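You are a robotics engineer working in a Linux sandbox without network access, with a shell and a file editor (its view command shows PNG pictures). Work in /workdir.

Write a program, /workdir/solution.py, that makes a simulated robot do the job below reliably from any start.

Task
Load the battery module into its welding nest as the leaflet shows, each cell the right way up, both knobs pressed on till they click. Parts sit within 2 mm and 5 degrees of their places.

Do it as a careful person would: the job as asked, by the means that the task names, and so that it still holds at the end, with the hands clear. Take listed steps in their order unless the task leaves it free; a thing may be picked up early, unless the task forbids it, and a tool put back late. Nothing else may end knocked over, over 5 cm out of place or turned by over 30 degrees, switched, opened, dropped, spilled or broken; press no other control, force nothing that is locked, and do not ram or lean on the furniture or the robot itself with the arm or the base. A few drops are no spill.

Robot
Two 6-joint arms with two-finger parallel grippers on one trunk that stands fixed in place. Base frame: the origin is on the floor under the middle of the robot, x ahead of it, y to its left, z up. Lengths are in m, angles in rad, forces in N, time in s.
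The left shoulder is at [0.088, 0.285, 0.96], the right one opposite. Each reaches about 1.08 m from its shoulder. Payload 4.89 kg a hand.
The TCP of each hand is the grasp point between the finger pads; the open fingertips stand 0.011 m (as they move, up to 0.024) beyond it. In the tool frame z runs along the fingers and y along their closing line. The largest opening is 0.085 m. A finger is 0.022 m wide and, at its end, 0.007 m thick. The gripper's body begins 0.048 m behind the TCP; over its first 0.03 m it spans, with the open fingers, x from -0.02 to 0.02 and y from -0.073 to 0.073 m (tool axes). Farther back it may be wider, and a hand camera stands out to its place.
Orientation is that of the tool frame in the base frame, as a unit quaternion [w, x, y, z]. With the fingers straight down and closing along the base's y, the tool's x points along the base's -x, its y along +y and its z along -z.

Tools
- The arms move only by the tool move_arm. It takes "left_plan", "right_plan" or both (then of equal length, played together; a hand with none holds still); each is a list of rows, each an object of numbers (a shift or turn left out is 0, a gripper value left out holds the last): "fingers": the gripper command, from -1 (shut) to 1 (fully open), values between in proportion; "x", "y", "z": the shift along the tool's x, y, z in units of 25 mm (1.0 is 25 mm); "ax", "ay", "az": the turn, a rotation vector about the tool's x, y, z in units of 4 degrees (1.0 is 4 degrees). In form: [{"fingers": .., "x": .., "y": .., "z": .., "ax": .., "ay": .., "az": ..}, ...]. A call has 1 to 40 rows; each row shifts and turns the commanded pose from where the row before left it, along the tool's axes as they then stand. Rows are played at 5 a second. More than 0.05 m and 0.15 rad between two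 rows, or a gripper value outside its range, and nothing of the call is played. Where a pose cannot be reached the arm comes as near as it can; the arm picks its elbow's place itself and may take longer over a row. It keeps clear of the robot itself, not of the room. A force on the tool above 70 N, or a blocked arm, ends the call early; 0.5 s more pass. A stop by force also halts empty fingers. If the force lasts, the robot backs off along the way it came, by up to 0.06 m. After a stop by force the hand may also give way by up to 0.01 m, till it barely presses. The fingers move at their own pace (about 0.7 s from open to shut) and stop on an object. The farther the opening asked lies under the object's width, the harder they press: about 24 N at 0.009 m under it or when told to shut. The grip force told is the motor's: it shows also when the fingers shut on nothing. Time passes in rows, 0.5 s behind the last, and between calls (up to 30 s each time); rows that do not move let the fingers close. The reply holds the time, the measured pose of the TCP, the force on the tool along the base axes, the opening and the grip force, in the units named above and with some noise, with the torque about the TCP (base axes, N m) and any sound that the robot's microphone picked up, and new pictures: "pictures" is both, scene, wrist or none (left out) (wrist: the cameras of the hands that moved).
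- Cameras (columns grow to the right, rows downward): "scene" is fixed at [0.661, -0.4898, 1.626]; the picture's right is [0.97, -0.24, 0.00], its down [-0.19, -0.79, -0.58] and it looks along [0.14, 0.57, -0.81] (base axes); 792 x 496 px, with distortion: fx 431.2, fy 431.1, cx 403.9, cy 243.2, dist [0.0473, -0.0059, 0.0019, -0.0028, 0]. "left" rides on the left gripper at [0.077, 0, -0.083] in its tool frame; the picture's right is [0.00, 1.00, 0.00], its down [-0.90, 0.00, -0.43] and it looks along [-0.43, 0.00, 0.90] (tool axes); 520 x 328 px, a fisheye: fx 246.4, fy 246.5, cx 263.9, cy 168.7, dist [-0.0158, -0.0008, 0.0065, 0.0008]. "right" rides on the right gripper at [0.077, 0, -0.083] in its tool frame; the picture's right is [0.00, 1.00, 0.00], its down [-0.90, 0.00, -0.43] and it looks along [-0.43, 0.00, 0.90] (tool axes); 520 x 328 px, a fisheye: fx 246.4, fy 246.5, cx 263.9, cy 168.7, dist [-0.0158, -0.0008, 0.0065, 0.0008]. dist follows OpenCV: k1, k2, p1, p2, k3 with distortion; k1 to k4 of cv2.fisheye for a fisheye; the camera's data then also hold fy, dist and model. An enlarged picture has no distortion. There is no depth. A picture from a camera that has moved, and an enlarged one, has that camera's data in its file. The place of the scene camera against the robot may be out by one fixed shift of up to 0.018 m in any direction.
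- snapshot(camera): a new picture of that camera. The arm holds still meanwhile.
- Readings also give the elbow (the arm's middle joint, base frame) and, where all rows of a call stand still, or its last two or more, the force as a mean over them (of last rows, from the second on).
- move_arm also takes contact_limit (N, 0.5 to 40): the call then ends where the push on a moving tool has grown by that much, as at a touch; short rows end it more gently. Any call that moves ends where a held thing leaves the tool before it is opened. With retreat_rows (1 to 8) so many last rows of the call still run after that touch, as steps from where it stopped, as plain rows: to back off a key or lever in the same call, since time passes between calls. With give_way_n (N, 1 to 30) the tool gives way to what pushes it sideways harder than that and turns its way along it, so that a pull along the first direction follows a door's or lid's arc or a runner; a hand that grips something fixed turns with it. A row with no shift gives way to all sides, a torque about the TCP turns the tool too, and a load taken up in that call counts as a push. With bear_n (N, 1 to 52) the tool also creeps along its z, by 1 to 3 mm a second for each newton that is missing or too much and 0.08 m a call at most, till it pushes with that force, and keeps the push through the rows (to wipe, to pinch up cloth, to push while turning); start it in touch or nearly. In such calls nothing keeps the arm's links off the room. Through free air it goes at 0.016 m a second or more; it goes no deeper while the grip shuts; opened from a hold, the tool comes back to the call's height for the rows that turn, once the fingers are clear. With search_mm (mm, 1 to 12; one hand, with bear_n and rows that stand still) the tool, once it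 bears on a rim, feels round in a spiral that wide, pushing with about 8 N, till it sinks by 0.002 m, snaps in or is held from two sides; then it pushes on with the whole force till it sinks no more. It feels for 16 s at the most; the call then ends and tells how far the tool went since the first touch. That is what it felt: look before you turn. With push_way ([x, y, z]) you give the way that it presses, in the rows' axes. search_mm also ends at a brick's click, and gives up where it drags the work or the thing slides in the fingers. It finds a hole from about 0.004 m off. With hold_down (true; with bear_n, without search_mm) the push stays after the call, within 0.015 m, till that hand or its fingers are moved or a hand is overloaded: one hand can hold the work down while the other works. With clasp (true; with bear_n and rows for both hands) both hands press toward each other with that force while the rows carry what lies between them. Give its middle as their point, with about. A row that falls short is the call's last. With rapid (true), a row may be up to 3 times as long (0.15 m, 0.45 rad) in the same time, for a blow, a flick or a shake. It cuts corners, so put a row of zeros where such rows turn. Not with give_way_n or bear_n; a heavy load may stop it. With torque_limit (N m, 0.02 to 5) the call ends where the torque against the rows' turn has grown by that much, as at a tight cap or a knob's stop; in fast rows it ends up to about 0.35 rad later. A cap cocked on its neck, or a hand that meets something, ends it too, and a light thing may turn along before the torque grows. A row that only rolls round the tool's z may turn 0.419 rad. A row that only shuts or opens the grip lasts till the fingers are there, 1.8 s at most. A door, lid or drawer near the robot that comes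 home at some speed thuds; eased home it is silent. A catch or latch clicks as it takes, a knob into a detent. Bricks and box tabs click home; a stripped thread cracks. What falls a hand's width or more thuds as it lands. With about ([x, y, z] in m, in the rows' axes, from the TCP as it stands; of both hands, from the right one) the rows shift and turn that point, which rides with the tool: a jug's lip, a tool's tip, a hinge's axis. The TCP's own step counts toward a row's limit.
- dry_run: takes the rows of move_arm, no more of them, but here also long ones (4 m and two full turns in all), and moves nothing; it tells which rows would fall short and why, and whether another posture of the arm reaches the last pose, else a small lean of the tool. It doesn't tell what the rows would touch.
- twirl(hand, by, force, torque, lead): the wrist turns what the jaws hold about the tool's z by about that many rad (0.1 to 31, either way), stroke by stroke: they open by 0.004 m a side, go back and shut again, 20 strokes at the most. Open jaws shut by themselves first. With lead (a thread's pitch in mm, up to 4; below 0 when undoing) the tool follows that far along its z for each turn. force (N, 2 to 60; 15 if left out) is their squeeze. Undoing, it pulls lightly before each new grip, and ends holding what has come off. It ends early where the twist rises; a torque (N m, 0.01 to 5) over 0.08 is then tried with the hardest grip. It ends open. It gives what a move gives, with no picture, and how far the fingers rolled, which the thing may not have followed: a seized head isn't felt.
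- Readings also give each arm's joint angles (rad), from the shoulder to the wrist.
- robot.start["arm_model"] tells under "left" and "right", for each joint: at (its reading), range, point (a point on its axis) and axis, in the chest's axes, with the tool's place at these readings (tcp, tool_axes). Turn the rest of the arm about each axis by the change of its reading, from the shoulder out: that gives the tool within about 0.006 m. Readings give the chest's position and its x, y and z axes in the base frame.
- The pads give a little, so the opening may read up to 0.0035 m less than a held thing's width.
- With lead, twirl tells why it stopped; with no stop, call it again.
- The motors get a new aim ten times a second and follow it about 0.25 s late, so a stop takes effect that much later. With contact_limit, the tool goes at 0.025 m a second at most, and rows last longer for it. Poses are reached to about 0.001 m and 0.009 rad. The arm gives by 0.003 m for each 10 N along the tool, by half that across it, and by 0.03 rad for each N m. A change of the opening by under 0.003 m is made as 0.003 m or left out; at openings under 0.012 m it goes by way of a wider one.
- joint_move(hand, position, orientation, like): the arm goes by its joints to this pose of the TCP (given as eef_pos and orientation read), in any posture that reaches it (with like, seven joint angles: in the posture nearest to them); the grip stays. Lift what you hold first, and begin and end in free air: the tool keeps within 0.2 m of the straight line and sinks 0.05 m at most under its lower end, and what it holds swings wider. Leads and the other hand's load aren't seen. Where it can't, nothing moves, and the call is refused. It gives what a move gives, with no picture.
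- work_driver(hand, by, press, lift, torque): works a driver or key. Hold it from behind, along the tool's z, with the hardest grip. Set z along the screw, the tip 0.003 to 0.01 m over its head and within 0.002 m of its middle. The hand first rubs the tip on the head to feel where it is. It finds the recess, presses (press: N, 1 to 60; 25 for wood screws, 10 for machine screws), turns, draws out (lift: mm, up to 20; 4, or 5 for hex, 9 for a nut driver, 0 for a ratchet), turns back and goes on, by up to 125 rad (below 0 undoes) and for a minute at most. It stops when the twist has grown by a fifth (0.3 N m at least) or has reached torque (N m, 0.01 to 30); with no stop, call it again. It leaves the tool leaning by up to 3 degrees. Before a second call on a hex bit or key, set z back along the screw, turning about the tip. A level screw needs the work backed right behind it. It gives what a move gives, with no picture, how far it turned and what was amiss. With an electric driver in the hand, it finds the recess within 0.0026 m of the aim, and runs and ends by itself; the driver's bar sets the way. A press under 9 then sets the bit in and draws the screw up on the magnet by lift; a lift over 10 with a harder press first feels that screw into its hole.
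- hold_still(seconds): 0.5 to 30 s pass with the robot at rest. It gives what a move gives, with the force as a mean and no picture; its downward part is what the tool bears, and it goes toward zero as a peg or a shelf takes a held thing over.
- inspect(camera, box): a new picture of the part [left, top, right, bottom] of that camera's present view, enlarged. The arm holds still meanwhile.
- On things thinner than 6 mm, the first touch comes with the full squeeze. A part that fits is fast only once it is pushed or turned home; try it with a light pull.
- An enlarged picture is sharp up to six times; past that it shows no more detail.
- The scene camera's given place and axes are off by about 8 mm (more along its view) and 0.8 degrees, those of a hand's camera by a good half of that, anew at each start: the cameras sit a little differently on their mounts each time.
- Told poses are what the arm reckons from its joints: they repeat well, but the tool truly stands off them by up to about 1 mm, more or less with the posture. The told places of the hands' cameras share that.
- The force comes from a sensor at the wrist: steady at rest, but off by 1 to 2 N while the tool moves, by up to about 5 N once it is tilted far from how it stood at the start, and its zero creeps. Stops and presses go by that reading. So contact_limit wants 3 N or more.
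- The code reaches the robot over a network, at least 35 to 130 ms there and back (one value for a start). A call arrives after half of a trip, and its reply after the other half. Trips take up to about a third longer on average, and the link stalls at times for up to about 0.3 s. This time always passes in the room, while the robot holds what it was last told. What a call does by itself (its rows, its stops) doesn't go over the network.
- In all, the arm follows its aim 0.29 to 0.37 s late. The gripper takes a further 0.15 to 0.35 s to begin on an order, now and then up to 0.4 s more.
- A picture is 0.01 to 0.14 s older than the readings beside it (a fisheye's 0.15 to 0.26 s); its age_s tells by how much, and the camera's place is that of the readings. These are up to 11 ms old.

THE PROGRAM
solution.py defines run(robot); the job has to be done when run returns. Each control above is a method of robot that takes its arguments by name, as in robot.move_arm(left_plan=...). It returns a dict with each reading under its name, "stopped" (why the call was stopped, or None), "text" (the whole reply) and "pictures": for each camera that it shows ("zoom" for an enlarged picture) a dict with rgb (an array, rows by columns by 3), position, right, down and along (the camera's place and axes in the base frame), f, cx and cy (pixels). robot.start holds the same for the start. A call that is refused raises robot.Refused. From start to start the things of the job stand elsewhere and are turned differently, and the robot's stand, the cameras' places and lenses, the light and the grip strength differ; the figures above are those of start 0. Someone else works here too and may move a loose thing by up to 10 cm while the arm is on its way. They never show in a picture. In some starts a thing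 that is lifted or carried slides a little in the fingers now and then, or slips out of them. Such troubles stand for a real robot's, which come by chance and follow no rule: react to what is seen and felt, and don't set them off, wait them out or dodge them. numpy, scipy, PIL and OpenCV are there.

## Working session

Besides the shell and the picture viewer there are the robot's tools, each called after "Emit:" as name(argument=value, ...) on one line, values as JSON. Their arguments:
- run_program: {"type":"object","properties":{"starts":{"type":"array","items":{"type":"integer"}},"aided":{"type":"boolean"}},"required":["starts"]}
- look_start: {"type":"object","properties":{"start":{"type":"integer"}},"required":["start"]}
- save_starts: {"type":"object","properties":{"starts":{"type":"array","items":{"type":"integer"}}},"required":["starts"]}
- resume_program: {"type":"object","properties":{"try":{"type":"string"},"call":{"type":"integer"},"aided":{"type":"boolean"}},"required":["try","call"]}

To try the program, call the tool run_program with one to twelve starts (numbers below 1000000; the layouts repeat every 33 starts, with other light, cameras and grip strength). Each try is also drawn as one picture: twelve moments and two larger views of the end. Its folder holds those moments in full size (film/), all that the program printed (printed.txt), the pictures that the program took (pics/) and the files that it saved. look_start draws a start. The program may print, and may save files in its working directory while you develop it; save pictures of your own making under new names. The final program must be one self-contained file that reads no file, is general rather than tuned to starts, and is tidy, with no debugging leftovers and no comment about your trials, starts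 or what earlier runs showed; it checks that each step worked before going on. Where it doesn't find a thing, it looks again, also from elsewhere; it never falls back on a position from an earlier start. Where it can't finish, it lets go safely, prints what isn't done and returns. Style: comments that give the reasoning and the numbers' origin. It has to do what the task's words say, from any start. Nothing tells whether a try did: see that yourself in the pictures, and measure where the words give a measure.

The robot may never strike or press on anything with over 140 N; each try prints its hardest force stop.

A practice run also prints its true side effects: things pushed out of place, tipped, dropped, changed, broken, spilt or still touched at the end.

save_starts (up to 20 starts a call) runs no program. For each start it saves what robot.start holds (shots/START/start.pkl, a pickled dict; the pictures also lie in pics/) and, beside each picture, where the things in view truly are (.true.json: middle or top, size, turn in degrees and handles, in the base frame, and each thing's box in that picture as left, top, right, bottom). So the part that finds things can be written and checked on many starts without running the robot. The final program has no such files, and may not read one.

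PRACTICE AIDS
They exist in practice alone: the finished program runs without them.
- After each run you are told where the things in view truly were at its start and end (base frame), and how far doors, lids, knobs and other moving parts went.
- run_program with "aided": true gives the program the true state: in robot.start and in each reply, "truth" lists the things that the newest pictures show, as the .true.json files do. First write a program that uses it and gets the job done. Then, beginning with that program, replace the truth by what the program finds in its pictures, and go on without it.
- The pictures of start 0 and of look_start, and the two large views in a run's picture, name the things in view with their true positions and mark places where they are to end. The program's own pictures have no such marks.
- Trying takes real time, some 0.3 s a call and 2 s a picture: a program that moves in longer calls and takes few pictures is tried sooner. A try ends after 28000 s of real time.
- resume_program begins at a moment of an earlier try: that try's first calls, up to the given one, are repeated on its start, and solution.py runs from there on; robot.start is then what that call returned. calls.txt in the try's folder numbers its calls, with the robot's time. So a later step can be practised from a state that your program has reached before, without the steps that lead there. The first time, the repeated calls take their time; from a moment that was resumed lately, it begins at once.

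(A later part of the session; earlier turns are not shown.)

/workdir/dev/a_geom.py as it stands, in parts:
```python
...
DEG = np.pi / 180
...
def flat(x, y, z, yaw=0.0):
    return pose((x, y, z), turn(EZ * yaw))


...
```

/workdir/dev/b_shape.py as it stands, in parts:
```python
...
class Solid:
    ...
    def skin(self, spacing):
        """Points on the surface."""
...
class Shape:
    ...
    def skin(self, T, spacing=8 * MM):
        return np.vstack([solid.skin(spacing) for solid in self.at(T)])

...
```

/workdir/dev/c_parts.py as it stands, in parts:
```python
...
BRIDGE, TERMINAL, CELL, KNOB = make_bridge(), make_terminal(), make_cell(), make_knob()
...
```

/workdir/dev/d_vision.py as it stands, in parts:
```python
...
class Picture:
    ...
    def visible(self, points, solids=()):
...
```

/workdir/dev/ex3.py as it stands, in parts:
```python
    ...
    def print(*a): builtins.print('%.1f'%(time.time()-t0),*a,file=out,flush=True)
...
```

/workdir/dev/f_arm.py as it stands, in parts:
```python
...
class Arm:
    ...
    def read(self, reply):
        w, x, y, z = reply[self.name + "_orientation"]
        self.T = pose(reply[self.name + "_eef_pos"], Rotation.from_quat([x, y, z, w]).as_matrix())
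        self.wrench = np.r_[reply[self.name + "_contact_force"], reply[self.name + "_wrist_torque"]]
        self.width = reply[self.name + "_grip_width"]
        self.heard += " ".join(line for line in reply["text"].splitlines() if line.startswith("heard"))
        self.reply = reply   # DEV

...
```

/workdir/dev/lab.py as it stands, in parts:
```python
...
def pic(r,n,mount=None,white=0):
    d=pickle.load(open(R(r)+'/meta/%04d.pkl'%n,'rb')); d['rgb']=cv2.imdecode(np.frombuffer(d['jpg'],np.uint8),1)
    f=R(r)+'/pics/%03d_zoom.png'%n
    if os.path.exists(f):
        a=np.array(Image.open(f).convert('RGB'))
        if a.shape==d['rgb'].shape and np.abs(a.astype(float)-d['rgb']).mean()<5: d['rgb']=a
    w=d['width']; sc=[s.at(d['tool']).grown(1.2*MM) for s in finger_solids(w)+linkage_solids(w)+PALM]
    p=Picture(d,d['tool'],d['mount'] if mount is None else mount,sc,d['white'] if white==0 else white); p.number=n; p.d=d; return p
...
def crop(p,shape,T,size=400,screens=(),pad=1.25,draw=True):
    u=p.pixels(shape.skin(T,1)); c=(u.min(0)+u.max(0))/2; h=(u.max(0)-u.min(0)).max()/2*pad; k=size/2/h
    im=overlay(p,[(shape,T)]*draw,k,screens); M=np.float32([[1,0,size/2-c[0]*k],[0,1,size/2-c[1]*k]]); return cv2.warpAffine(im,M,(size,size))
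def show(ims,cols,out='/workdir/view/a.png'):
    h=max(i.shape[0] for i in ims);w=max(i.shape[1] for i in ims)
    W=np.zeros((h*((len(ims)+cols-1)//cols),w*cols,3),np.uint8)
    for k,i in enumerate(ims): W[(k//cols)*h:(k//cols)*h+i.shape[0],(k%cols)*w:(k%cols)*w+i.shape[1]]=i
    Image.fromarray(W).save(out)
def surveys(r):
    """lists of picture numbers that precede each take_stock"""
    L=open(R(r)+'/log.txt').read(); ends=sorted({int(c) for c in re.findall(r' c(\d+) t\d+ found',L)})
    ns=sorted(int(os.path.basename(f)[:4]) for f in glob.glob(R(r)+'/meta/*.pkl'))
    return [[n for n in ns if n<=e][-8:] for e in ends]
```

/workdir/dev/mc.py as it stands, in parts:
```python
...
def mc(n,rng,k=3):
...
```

```bash
cd /workdir
sed -n '/terminal bus bar slipped/,$p' runs/022_start70/log.txt | grep -E "terminal|MISHAP" | cut -c1-190 | head -14; grep -B3 "slipped" runs/022_*/log.txt | grep -E "stopped" | sed -E 's/err \[[^]]*\]//;s/F \[.*\] w/w/' | cut -c1-130
```

```text
 753 c371 t785 MISHAP the terminal bus bar slipped out of the fingers
 774 c388 t808 found terminal bus bar (751.1 -24.8 740.0) yaw 64.8 tilt 0.0 score 0.64 merit 0.64 sure 0.03
 775 c388 t808 === checkpoint terminal bus bar
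 783 c391 t821 fit side terminal bus bar score 0.34 merit 0.32 n 53 moved [-0.9 -0.6 -0.0 | 0.00 -0.00 -0.25] err [0.5 0.5 0.7 | 0.30 0.30 1.42] (751.3 -25.8 740.0) yaw 64.6 tilt 0.0 pics [3
 783 c391 t821 MISHAP the terminal bus bar is no longer where it was
 802 c408 t841 found terminal bus bar (750.8 -25.6 740.0) yaw 65.6 tilt 0.0 score 0.63 merit 0.59 sure 0.24
 803 c408 t841 === checkpoint terminal bus bar
 804 c408 t841 fetch terminal bus bar (750.8 -25.6 740.0) yaw 65.6 tilt 0.0 right G(11 15 28) pitch -0 heading -24 open 12 gap 0.0 cost 1.67+0.66
 813 c411 t855 fit sight terminal bus bar score 0.44 merit 0.44 n 66 moved [2.0 1.5 0.0 | 0.00 -0.01 -1.05] err [0.1 0.5 0.7 | 0.30 0.29 0.58] (750.3 -23.1 740.0) yaw 64.5 tilt 0.0 pics [411
 813 c411 t855 MISHAP the terminal bus bar is no longer where it was
 836 c428 t878 found terminal bus bar (751.2 -23.7 740.0) yaw -115.2 tilt 0.0 score 0.62 merit 0.62 sure 0.18
 836 c428 t878 === checkpoint terminal bus bar
 838 c428 t878 fetch terminal bus bar (750.8 -25.6 740.0) yaw 65.6 tilt 0.0 right G(11 15 28) pitch -0 heading -24 open 12 gap 0.0 cost 1.67+0.66
 846 c431 t892 fit sight terminal bus bar score 0.44 merit 0.44 n 66 moved [2.1 1.8 0.0 | 0.00 -0.00 -1.09] err [0.1 0.5 0.7 | 0.30 0.29 0.60] (750.1 -22.9 740.0) yaw 64.5 tilt 0.0 pics [431
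runs/022_start70/log.txt- 113 c49 t93    r 13r  (811.5 -249.1 917.9)  w 1.6 0.0 heard: thud / stopped in row 7 (right hand): the h
runs/022_start70/log.txt- 310 c152 t304    l 9r  (827.5 289.4 870.4)  w 0.0 16.8 stopped in row 5 (left hand): the held thing left
runs/022_start70/log.txt- 753 c371 t785    r 9r  (734.4 -34.9 856.3)  w 0.0 16.7 stopped in row 9 (right hand): the held thing lef
runs/022_start73/log.txt- 111 c48 t98    r 8r  (720.2 -297.7 844.9)  w 4.3 2.4 stopped in row 7 (right hand): the held thing left 
```

View /workdir/runs/022_start66/film.png

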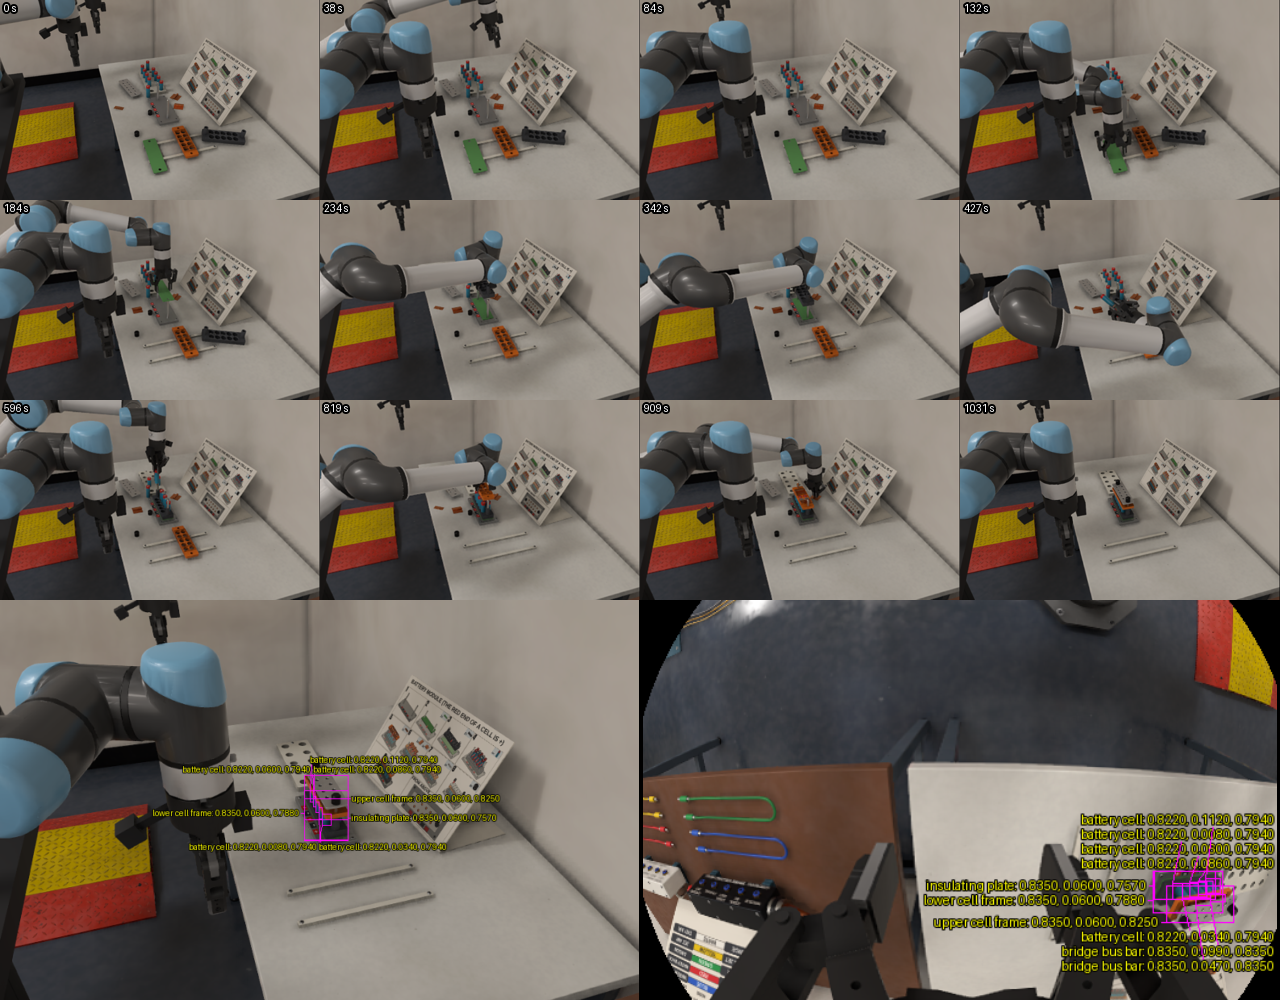

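```bash
cd /workdir; export OPENBLAS_NUM_THREADS=1; cat > /tmp/q.py <<'E'
exec(open('/workdir/dev/lab.py').read())
r='022_start70'; ims=[]
T=flat(.751,-.025,.74,65*DEG)
for n in [391,411]+surveys(r)[3]+surveys(r)[4]:
    p=pic(r,n)
    if p.visible(TERMINAL.skin(T,1)).all(): ims.append(crop(p,TERMINAL,T,280,pad=1.4,draw=False)); print(n,p.eye)
show(ims,4)
E
python3 /tmp/q.py; sed -n '/^def make_bridge/,/^def make_terminal/p' dev/c_parts.py;  sed -n '/^def make_plate/,/^def make_bridge/p' dev/c_parts.py; sed -n 1,30p dev/c_parts.py
```

```text
391 [ 0.69 -0.16  0.94]
411 [ 0.81 -0.04  0.94]
379 [ 0.71 -0.14  1.17]
388 [0.71 0.15 1.18]
399 [ 0.68 -0.09  1.17]
def make_bridge():
    s = Shape("bridge bus bar")   # 2 mm sheet, bent to a hollow ridge
    s.solids = [block((-24, 24), (-24, 24), (0, 2)), block((-4, 4), (-24, 24), (0, 12))]
    s.turns, s.twin = EITHER_WAY, spin(EZ, np.pi / 2)
    for side in (-1, 1):
        s.slab(line((24.2 * side, -23), (24.2 * side, 23), 24, (side, 0)), (0.1, 1.9), WARM, crease=False)
        for end in (-1, 1):
            s.slab(line((5 * side, 24.2 * end), (23 * side, 24.2 * end), 10, (0, end)), (0.1, 1.9), WARM, crease=False)
    s.edge(rectangle((-3.9, 3.9), (-24.2, 24.2), 0.5, 2), 11.9, PLAIN, faint=True)
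    return s


def make_terminal():
def make_plate():
    s = Shape("insulating plate")
    s.solids = [block((-92, 92), (-28, 28), (0, 4))]
    s.turns = EITHER_WAY
    s.slab(OUTLINE, (0, 4), GREEN, crease=False)
    for x in POSTS:
        s.edge(circle(x, 0, 5.25, 20), 4, GREEN, hole=True, crease=False)
    return s


def make_lower_frame():
    s = Shape("lower cell frame")
    s.solids = [block((-92, 92), (-28, 28), (0, 19))]
    s.turns = EITHER_WAY
    s.slab(OUTLINE, (0, 20), DARK)
    for x, y in POCKETS:
        s.edge(circle(x, y, 10.75, 14), 18.6, LIGHT, hole=True, paint=True)   # below the pocket's chamfer
    for x in POSTS:
        s.solids.append(drum(x, 0, 9.5, (0, 58)))
        s.rod(x, 0, 9.5, (36, 56), DARK)
        s.edge(circle(x, 0, 9.5), 58, DARK)
        s.edge(circle(x, 0, 5.45, 14), 58, LIGHT, hole=True, paint=True)
    return s


def make_upper_frame():
    s = Shape("upper cell frame")
    s.solids = [block((-92, 92), (-28, 28), (0, 12))]
    s.slab(OUTLINE, (0, 12), WARM)
    s.edge(rectangle((-66, 66), (-28, 28), 1), 16, WARM, crease=False)
    for x, y in POCKETS:
        s.edge(circle(x, y, 10.8, 16), 12, WARM, hole=True, crease=False)
    for x in POSTS:
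        s.edge(circle(x, 0, 5.2, 14), 12, WARM, hole=True)
    # Walls 4 mm high part the top into two wide bays for the bridges and a narrow one at the right end.
    s.solids += [block((-66, 66), (25 * side, 28 * side), (11, 16)) for side in (-1, 1)]
    s.solids += [block((x - 1, x + 1), (-28, 28), (11, 16)) for x in (-65, -13, 39, 65)]
    for x, side in itertools.product((-13, 39), (-1, 1)):
        s.edge(line((x + 0.9 * side, -24), (x + 0.9 * side, 24), 16, (side, 0)), 16, PLAIN, faint=True)
    s.twin = spin(EZ, np.pi)
    return s


def make_mask():
    s = Shape("welding mask")   # a 5 mm plate on ten nozzles
    s.solids = [block((-92, 92), (-28, 28), (15, 20)), block((-59, 59), (-20, 20), (0, 15))]
    s.turns = EITHER_WAY
    s.slab(rectangle((-92, 92), (-28, 28), 6, 5), (15, 20), PLAIN)
    for x, y in POCKETS:
        s.edge(circle(x, y, 4, 12), 20, LIGHT, hole=True, paint=True)
    for x in POSTS:
        s.edge(circle(x, 0, 5.3, 14), 20, PLAIN, hole=True, paint=True)
    return s


def make_bridge():


# ----------------------------------------------------------------------------------------------
# The things of the job. Sizes (mm) were measured in calibrated close-up pictures. A part's origin
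# is the middle of its underside; x runs along the module toward its right end, as the leaflet
# draws it with the marks in front, and z is up as the part is to be built in.
# ----------------------------------------------------------------------------------------------

TABLE = 0.74   # height of the table top
COLUMNS = (-52, -26, 0, 26, 52)
POCKETS = [(x, y) for x in COLUMNS for y in (13, -13)]
POSTS = (-80, 80)
OUTLINE = rectangle((-92, 92), (-28, 28), corner=6)   # shared by the four long parts
EITHER_WAY, ANY_WAY = ([spin(EZ, a * DEG) for a in range(0, 360, step)] for step in (180, 15))
NEST_THICKNESS, POST_HEIGHT = 15 * MM, 107 * MM


def make_nest():
    s = Shape("nest")   # its origin is on top of the base plate
    s.solids = [block((-110, 110), (-48, 48), (-15, 0))]
    for x in COLUMNS:
        s.edge(rectangle((x - 10, x + 10), (-46, -32), 1, 2.2), 0, PLAIN, paint=True)
    for x in POSTS:
        s.solids.append(drum(x, 0, 5, (0, 106)))
        s.rod(x, 0, 5, (12, 103), PLAIN)
        s.edge(circle(x, 0, 5, 16), 104.5, PLAIN, crease=False)
        for y in (-38, 38):
            s.edge(circle(x * 1.25, y, 4.6, 10), 0.3, PLAIN, paint=True)
    return s
```

View /workdir/view/a.png

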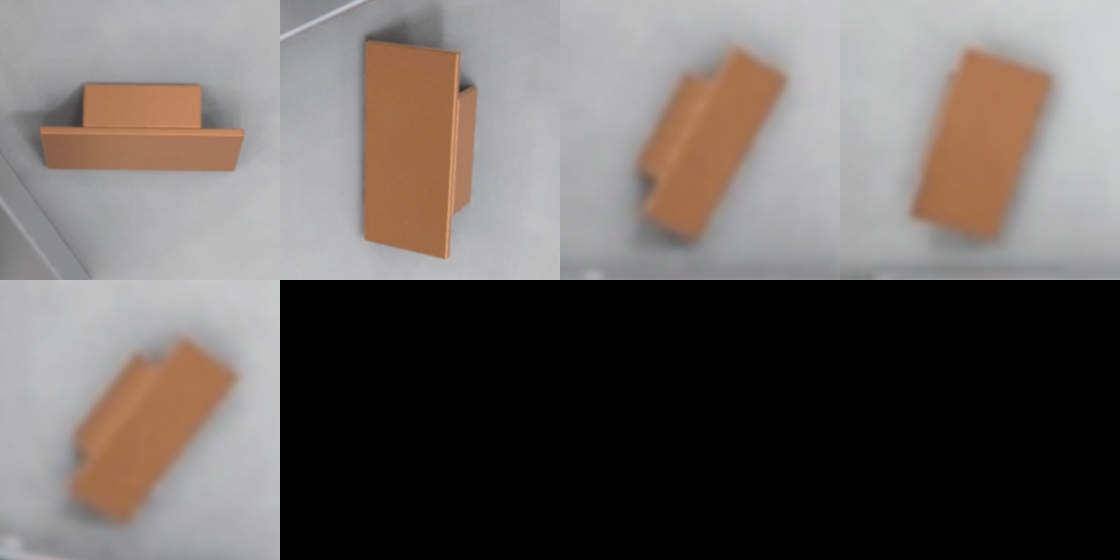

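```bash
cd /workdir; export OPENBLAS_NUM_THREADS=1; grep -n "yaw_of\|tilt_of" dev/a_geom.py -A2 | head -20; grep -n "lying(\|upside_down(" dev/[a-i]_*.py | cut -c1-170; sed -n '/^class Place/,/^# The gripper/p' dev/c_parts.py; grep -n "def skin" -A16 dev/b_shape.py | head -24
```

```text
70:def yaw_of(T):
71-    return np.arctan2(T[1, 0], T[0, 0])
72-
--
74:def tilt_of(T):
75-    return np.arccos(np.clip(T[2, 2], -1, 1))
76-
dev/c_parts.py:165:def lying(shape):
dev/c_parts.py:171:def upside_down(shape):
dev/c_parts.py:187:    cells = [Place(f"cell {i + 1} of the {row} row", CELL, x, y, 4, 20, (0, 14), np.eye(4) if plus[i] else upside_down(CELL))
dev/e_finding.py:146:    Pattern(CELL, "cell", 11, [spot((-35, 35), (-10.5, 10.5))], HALF_TURN, [turned @ lying(CELL) for turned in EITHER_WAY],
dev/e_finding.py:149:    Pattern(CELL, "blue", 67, [dot(0, 0, 11)], [0], [upside_down(CELL)], (5, 2, 3, 1), 10),
dev/g_plan.py:59:    CELL: grips_on_end(70, 13, 21) + grips_on_end(70, 13, 21, upside_down(CELL)),
dev/g_plan.py:72:    return [grip_from_above(x, 0, low, heading, pitch, diameter, play, extra + (play < 6) - 0.9 * (pitch / 25) ** 2, inv(lying(shape)))
dev/g_plan.py:81:    + [grip_from_above(0, 0, 3, 90, pitch, 70, 4, 2, inv(lying(CELL))) for pitch in PITCHES],
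dev/i_job.py:83:            return [np.eye(4), upside_down(CELL)][::int(place.T[2, 2])] + [lying(CELL)]
dev/i_job.py:84:        return [np.eye(4)] + [lying(KNOB)] * (shape is KNOB)
class Place:
    """Where a part belongs, in the nest's axes. It meets its guide (post, pocket, bay) entry above its seat."""

    def __init__(self, name, shape, x, y, z, entry, gaps=(0,), turned=np.eye(4)):
        self.name, self.shape, self.T = name, shape, shift(x * MM, y * MM, z * MM) @ turned
        self.entry = entry * MM
        self.gaps = np.array(gaps) * MM   # where the fingers have no room, it is let go that high in its guide
        self.thing = None   # the thing that sits there


def places(plus):
    """The leaflet's steps in order; plus tells which columns the nest marks with +."""
    cells = [Place(f"cell {i + 1} of the {row} row", CELL, x, y, 4, 20, (0, 14), np.eye(4) if plus[i] else upside_down(CELL))
             for row, y in (("back", 13), ("front", -13)) for i, x in enumerate(COLUMNS)]
    return [Place("insulating plate", PLATE, 0, 0, 0, 107, (0, 2, 3.5)),
            Place("lower cell frame", LOWER, 0, 0, 4, 103), *cells,
            Place("upper cell frame", UPPER, 0, 0, 62, 45),
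            Place("terminal bus bar", TERMINAL, 52, 0, 74, 4, (1.5, 2.5)),
            Place("left bridge bus bar", BRIDGE, -39, 0, 74, 4, (1.5, 2.5)),
            Place("middle bridge bus bar", BRIDGE, 13, 0, 74, 4, (1.5, 2.5)),
            Place("welding mask", MASK, 0, 0, 76, 16),
            Place("left knob", KNOB, -80, 0, 96, 11),
            Place("right knob", KNOB, 80, 0, 96, 11)]


# The gripper, in the tool's axes.
55:    def skin(self, spacing):
56-        """Points on the surface."""
57-        grid = [np.linspace(-h, h, max(2, int(np.ceil(2 * h / spacing)) + 1)) for h in self.half]
58-        if self.round:
59-            a = np.linspace(0, 2 * np.pi, max(8, int(2 * np.pi * self.half[0] / spacing)), endpoint=False)
60-            p = [(self.half[0] * np.cos(b), self.half[0] * np.sin(b), z) for b in a for z in grid[2]]
61-            p += [(0, 0, -self.half[2]), (0, 0, self.half[2])]
62-        else:
63-            p = np.array(list(itertools.product(*grid)))
64-            p = p[(np.abs(p) > self.half - 1e-9).any(axis=1)]
65-        return apply(self.T, p)
66-
67-
68-def block(x, y, z):
69-    """A box from its ranges in mm."""
70-    ranges = np.sort(np.array([x, y, z], float)) * MM
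71-    return Solid(pose(ranges.mean(axis=1)), np.diff(ranges)[:, 0] / 2)
--
143:    def skin(self, T, spacing=8 * MM):
144-        return np.vstack([solid.skin(spacing) for solid in self.at(T)])
145-
146-    def seen_from(self, eye):
147-        """Points, tangents, outward normals and colours of the edges that face the eye."""
148-        point, tangent, wall, face, colour = (self.edges[:, i:i + 3] for i in range(0, 15, 3))
```

```bash
cd /workdir; ls dev; wc -l dev/[a-i]_*.py dev/z_dev.py; cat dev/a_geom.py dev/b_shape.py
```

```text
C_left1.pkl
C_right1.pkl
a_geom.py
b_shape.py
base0.py
bench
build.py
c_parts.py
cmp.py
d_vision.py
e_finding.py
ed.py
ex1.py
ex2.py
ex3.py
ex4.py
ex5.py
ex_base.py
f_arm.py
fake.py
fit1.pkl
g_plan.py
h_hands.py
i_job.py
lab.py
mc.py
mont.py
mounts9.pkl
off.py
stock.py
sumlog.py
t1.py
t10.py
t11.py
t12.py
t13.py
t14.py
t15.py
t16.py
t2.py
t3.py
t4.py
t5.py
t6.py
t7.py
t8.py
t9.py
things10.pkl
things15.pkl
things2.pkl
things20.pkl
things29.pkl
things6.pkl
u1.py
u2.py
u3.py
u4.py
u5.py
u6.py
v.py
x1.py
z_dev.py
   155 dev/a_geom.py
   167 dev/b_shape.py
   249 dev/c_parts.py
   215 dev/d_vision.py
   307 dev/e_finding.py
   118 dev/f_arm.py
   277 dev/g_plan.py
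   236 dev/h_hands.py
   377 dev/i_job.py
   116 dev/z_dev.py
  2217 total
import contextlib
import functools
import itertools

import cv2
import numpy as np
from scipy.spatial.transform import Rotation

MM = 0.001
DEG = np.pi / 180
EX, EY, EZ = np.eye(3)


# ----------------------------------------------------------------------------------------------
# Poses are 4 x 4 matrices.
# ----------------------------------------------------------------------------------------------

def pose(p=(0, 0, 0), rotation=None):
    T = np.eye(4)
    T[:3, 3] = p
    if rotation is not None:
        T[:3, :3] = rotation
    return T


def turn(vector):
    return Rotation.from_rotvec(np.array(vector, float)).as_matrix()


def turn_vector(rotation):
    return Rotation.from_matrix(rotation).as_rotvec()


def shift(x=0.0, y=0.0, z=0.0):
    return pose((x, y, z))


def spin(axis, angle):
    return pose(rotation=turn(np.asarray(axis) * angle))


def inv(T):
    return pose(-T[:3, :3].T @ T[:3, 3], T[:3, :3].T)


def apply(T, points):
    return np.asarray(points, float) @ T[:3, :3].T + T[:3, 3]


def nudge(T, step):
    """T after a small step (shift, turn) in its own axes."""
    return T @ pose(step[:3], turn(step[3:]))


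def offset(A, B):
    """The step that nudges A onto B."""
    D = inv(A) @ B
    return np.r_[D[:3, 3], turn_vector(D[:3, :3])]


def unit(v):
    v = np.asarray(v, float)
    return v / np.maximum(np.linalg.norm(v, axis=-1, keepdims=True), 1e-12)


def wrap(angle):
    return (angle + np.pi) % (2 * np.pi) - np.pi


def yaw_of(T):
    return np.arctan2(T[1, 0], T[0, 0])


def tilt_of(T):
    return np.arccos(np.clip(T[2, 2], -1, 1))


def flat(x, y, z, yaw=0.0):
    return pose((x, y, z), turn(EZ * yaw))


def raised(T, height):
    return shift(z=height) @ T


def apart(A, B):
    return np.linalg.norm(A[:3, 3] - B[:3, 3])


def pointing_down(heading, pitch=0.0):
    """Tool orientation whose x (the camera's side) has this heading; pitch lifts the camera's side."""
    return spin(EZ, heading) @ spin(EX, np.pi) @ spin(EY, pitch)


class Kinematics:
    """Closed-form model of one arm (three parallel joints between a vertical one and a wrist)."""

    def __init__(self, model, chest):
        points, axes = np.array(model["point"]), np.array(model["axis"])
        self.side = np.sign(axes[0, 2])
        self.foot = np.asarray(chest) + np.r_[points[0, :2], points[1, 2]]
        across = axes[1]
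        in_plane = lambda v: np.linalg.norm(v - (v @ across) * across)
        self.upper = in_plane(points[3] - points[1])
        self.fore = in_plane(points[4] - points[3])
        self.wrist = abs((points[6] - points[5]) @ axes[5])
        self.hand = abs((np.array(model["tcp"]) - points[5]) @ axes[6])
        self.aside = (points[5] - points[0]) @ across
        self.limits = np.delete(np.array(model["range"]), 2, axis=0) + [0.1, -0.1]
        self.limits[2, 0] = 0.42   # a nearly straight elbow tracks badly; this costs 2 cm of reach
        self.limits[4] = 0.3, np.pi - 0.3   # stay off the wrist's singular postures

    def plane(self, q0):
        a = self.side * q0
        return np.array([np.cos(a), np.sin(a), 0]), np.array([-np.sin(a), np.cos(a), 0])

    def links(self, q):
        """Elbow, the wrist's three joints, and the tool's pose."""
        u, v = self.plane(q[0])
        elbow = self.foot + self.upper * (np.sin(q[1]) * u + np.cos(q[1]) * EZ)
        first = elbow + self.fore * (np.sin(q[1] + q[2]) * u + np.cos(q[1] + q[2]) * EZ)
        dip = q[1] + q[2] - q[3]
        e = np.cos(dip) * u - np.sin(dip) * EZ
        second = first + self.aside * v
        third = second + self.wrist * e
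        z = -(np.cos(dip) * EZ + np.sin(dip) * u) * np.sin(q[4]) + self.side * np.cos(q[4]) * v
        x = -e * np.cos(q[5]) - self.side * np.sin(q[5]) * np.cross(z, e)
        return elbow, first, second, third, pose(third + self.hand * z, np.c_[x, np.cross(z, x), z])

    def forward(self, q):
        return self.links(q)[-1]

    def joints(self, T, slack=0.0):
        """Elbow-up joint angles for a tool pose, or None where it is out of reach."""
        x, z = T[:3, 0], T[:3, 2]
        w = T[:3, 3] - self.hand * z - self.foot
        r = np.hypot(w[0], w[1])
        if r < 0.25:
            return None
        q0 = self.side * (np.arctan2(w[1], w[0]) - np.arcsin(self.aside / r))
        u, v = self.plane(q0)
        q4 = np.arccos(np.clip(self.side * z @ v, -1, 1))
        dip = np.arctan2(-z @ u, -z[2])
        e = np.cos(dip) * u - np.sin(dip) * EZ
        a, b = (w - self.wrist * e) @ u, (w - self.wrist * e)[2]
        c = (a * a + b * b - self.upper ** 2 - self.fore ** 2) / (2 * self.upper * self.fore)
        if abs(c) > 1:
            return None
        q2 = np.arccos(c)
        q1 = np.arctan2(a, b) - np.arctan2(self.fore * np.sin(q2), self.upper + self.fore * c)
        q5 = self.side * np.arctan2(np.cross(-e, x) @ z, -e @ x)
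        q = np.array([q0, q1, q2, q1 + q2 - dip, q4, q5])
        if np.any(q < self.limits[:, 0] - slack) or np.any(q > self.limits[:, 1] + slack):
            return None
        return q


# ----------------------------------------------------------------------------------------------
# Shapes: solids for clearance and occlusion, edges for finding a thing's pose in a picture.
# ----------------------------------------------------------------------------------------------

# How a thing stands out from a grey background, as weights on white-balanced red, green, blue.
PLAIN = (0, 0, 0)   # no rule: any change of colour counts
DARK = (-0.33, -0.34, -0.33)
LIGHT = (0.33, 0.34, 0.33)
GREEN = (-0.7, 1.4, -0.7)
WARM = (0.9, 0, -0.9)
RED = (1.0, -0.5, -0.5)
BLUE = (-1.2, 0.4, 0.8)


class Solid:
    """A box or an upright cylinder: half sizes about the origin of its pose."""

    def __init__(self, T, half, round_=False):
        self.T, self.half, self.round = T, np.asarray(half, float), round_
        self.radius = np.linalg.norm(self.half)

    def at(self, T):
        return Solid(T @ self.T, self.half, self.round)

    def grown(self, by):
        return Solid(self.T, self.half + by, self.round)

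    def local(self, points):
        return (points - self.T[:3, 3]) @ self.T[:3, :3]

    def distance(self, points):
        p = self.local(points)
        d = np.abs(p) - self.half
        if self.round:
            d = np.c_[np.hypot(p[:, 0], p[:, 1]) - self.half[0], d[:, 2]]
        return np.linalg.norm(np.maximum(d, 0), axis=1) + np.minimum(d.max(axis=1), 0)

    def hides(self, eye, points):
        """Which of the sight lines from the eye to the points pass through this solid."""
        o = self.local(eye)
        d = self.local(points) - o
        d[np.abs(d) < 1e-9] = 1e-9
        a, b = (-self.half - o) / d, (self.half - o) / d
        enter, leave = np.minimum(a, b).max(axis=1), np.maximum(a, b).min(axis=1)
        if self.round:
            dd = (d[:, :2] ** 2).sum(axis=1)
            middle = -(d[:, :2] @ o[:2]) / dd
            square = middle ** 2 - (o[:2] @ o[:2] - self.half[0] ** 2) / dd
            root = np.sqrt(np.maximum(square, 0))
            enter, leave = np.maximum(enter, middle - root), np.minimum(leave, middle + root)
        return np.maximum(enter, 0) < np.minimum(leave, 1) - 1e-9

    def skin(self, spacing):
        """Points on the surface."""
        grid = [np.linspace(-h, h, max(2, int(np.ceil(2 * h / spacing)) + 1)) for h in self.half]
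        if self.round:
            a = np.linspace(0, 2 * np.pi, max(8, int(2 * np.pi * self.half[0] / spacing)), endpoint=False)
            p = [(self.half[0] * np.cos(b), self.half[0] * np.sin(b), z) for b in a for z in grid[2]]
            p += [(0, 0, -self.half[2]), (0, 0, self.half[2])]
        else:
            p = np.array(list(itertools.product(*grid)))
            p = p[(np.abs(p) > self.half - 1e-9).any(axis=1)]
        return apply(self.T, p)


def block(x, y, z):
    """A box from its ranges in mm."""
    ranges = np.sort(np.array([x, y, z], float)) * MM
    return Solid(pose(ranges.mean(axis=1)), np.diff(ranges)[:, 0] / 2)


def drum(x, y, radius, z):
    """An upright cylinder from its middle, radius and range of height in mm."""
    return Solid(shift(x * MM, y * MM, np.mean(z) * MM), np.array([radius, radius, (z[1] - z[0]) / 2]) * MM, True)


def rectangle(x, y, corner=0.0, spacing=3.0):
    """Points (mm) and outward normals along a rectangle's sides, sparing its corners."""
    points, normals = [], []
    for axis, (along, ends) in enumerate(((y, x), (x, y))):
        n = max(2, round((along[1] - along[0] - 2 * corner) / spacing))
        for s in along[0] + corner + (np.arange(n) + 0.5) / n * (along[1] - along[0] - 2 * corner):
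            for end, sign in zip(ends, (-1, 1)):
                points.append((end, s) if axis == 0 else (s, end))
                normals.append((sign, 0) if axis == 0 else (0, sign))
    return np.array(points, float), np.array(normals, float)


def line(a, b, n, normal):
    return np.linspace(a, b, n), np.tile(np.array(normal, float), (n, 1))


def circle(x, y, radius, n=20):
    a = (np.arange(n) + 0.5) * 2 * np.pi / n
    normals = np.c_[np.cos(a), np.sin(a)]
    return normals * radius + (x, y), normals


class Shape:
    """What is known of one kind of thing. All sizes are given in mm, in the thing's own axes."""

    def __init__(self, name):
        self.name, self.solids, self.rods = name, [], []
        self.edges = np.zeros((0, 16))
        self.turns = [np.eye(4)]   # the turns that change nothing about it
        self.pitch = 0.0   # of its row of holes, if it has one
        self.twin = None   # a turn that leaves the outline as it is, though not the faint edges within

    def edge(self, outline, z, colour, face=1, hole=False, paint=False, crease=True, faint=False):
        """An edge between an upright wall and the top (face 1) or bottom (face -1), or a painted line."""
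        points, normals = outline
        n = len(points)
        wall = np.c_[normals, np.zeros(n)] * (-1 if hole else 1)
        kind = 3 if faint else 2 if paint else int(crease)
        rows = np.c_[points * MM, np.full(n, z * MM), np.cross(EZ, wall), wall,
                     np.tile(np.r_[EZ * face, colour, kind], (n, 1))]
        self.edges = np.vstack([self.edges, rows])

    def slab(self, outline, z, colour, crease=True):
        self.edge(outline, z[1], colour, crease=crease)
        self.edge(outline, z[0], colour, face=-1, crease=crease)

    def rod(self, x, y, radius, z, colour):
        """The two flanks of an upright cylinder, which depend on where it is seen from."""
        self.rods.append((np.array([x, y]) * MM, radius * MM, np.array(z) * MM, colour))

    def include(self, other, height):
        """Takes in another shape that sits this much higher."""
        edges = other.edges.copy()
        edges[:, 2] += height
        self.edges = np.vstack([self.edges, edges])
        self.solids += other.at(shift(z=height))
        self.rods += [(middle, radius, z + height, colour) for middle, radius, z, colour in other.rods]

    def at(self, T):
        return [solid.at(T) for solid in self.solids]

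    def middle(self, T):
        return apply(T, self.solids[0].T[:3, 3])

    def skin(self, T, spacing=8 * MM):
        return np.vstack([solid.skin(spacing) for solid in self.at(T)])

    def seen_from(self, eye):
        """Points, tangents, outward normals and colours of the edges that face the eye."""
        point, tangent, wall, face, colour = (self.edges[:, i:i + 3] for i in range(0, 15, 3))
        kind = self.edges[:, 15]
        view = unit(eye - point)
        a, b = (wall * view).sum(axis=1), (face * view).sum(axis=1)
        outline = np.where(kind == 2, b > 0.1, (a > 0) != (b > 0)) & (kind != 3)
        crease = (kind == 1) & (a > 0.12) & (b > 0.12) | (kind == 3) & (b > 0.12)
        colour = np.where(outline[:, None], colour, 0)
        rows = [np.c_[point, tangent, wall, colour, crease][outline | crease]]
        for middle, radius, z, tint in self.rods:
            d = eye[:2] - middle
            if np.linalg.norm(d) < 1.3 * radius:
                continue
            shortened = np.linalg.norm(d) / np.linalg.norm(np.r_[d, eye[2] - z.mean()])
            heights = np.linspace(z[0], z[1], max(2, round((z[1] - z[0]) * shortened / (1.8 * MM))))
            for sign in (-1, 1):
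                angle = np.arctan2(d[1], d[0]) + sign * np.arccos(radius / np.linalg.norm(d))
                out = np.array([np.cos(angle), np.sin(angle), 0])
                rows.append([np.r_[middle + radius * out[:2], h, EZ, out, tint, 0] for h in heights])
        rows = np.vstack(rows)
        return rows[:, 0:3], rows[:, 3:6], rows[:, 6:9], rows[:, 9:12], rows[:, 12] > 0
```

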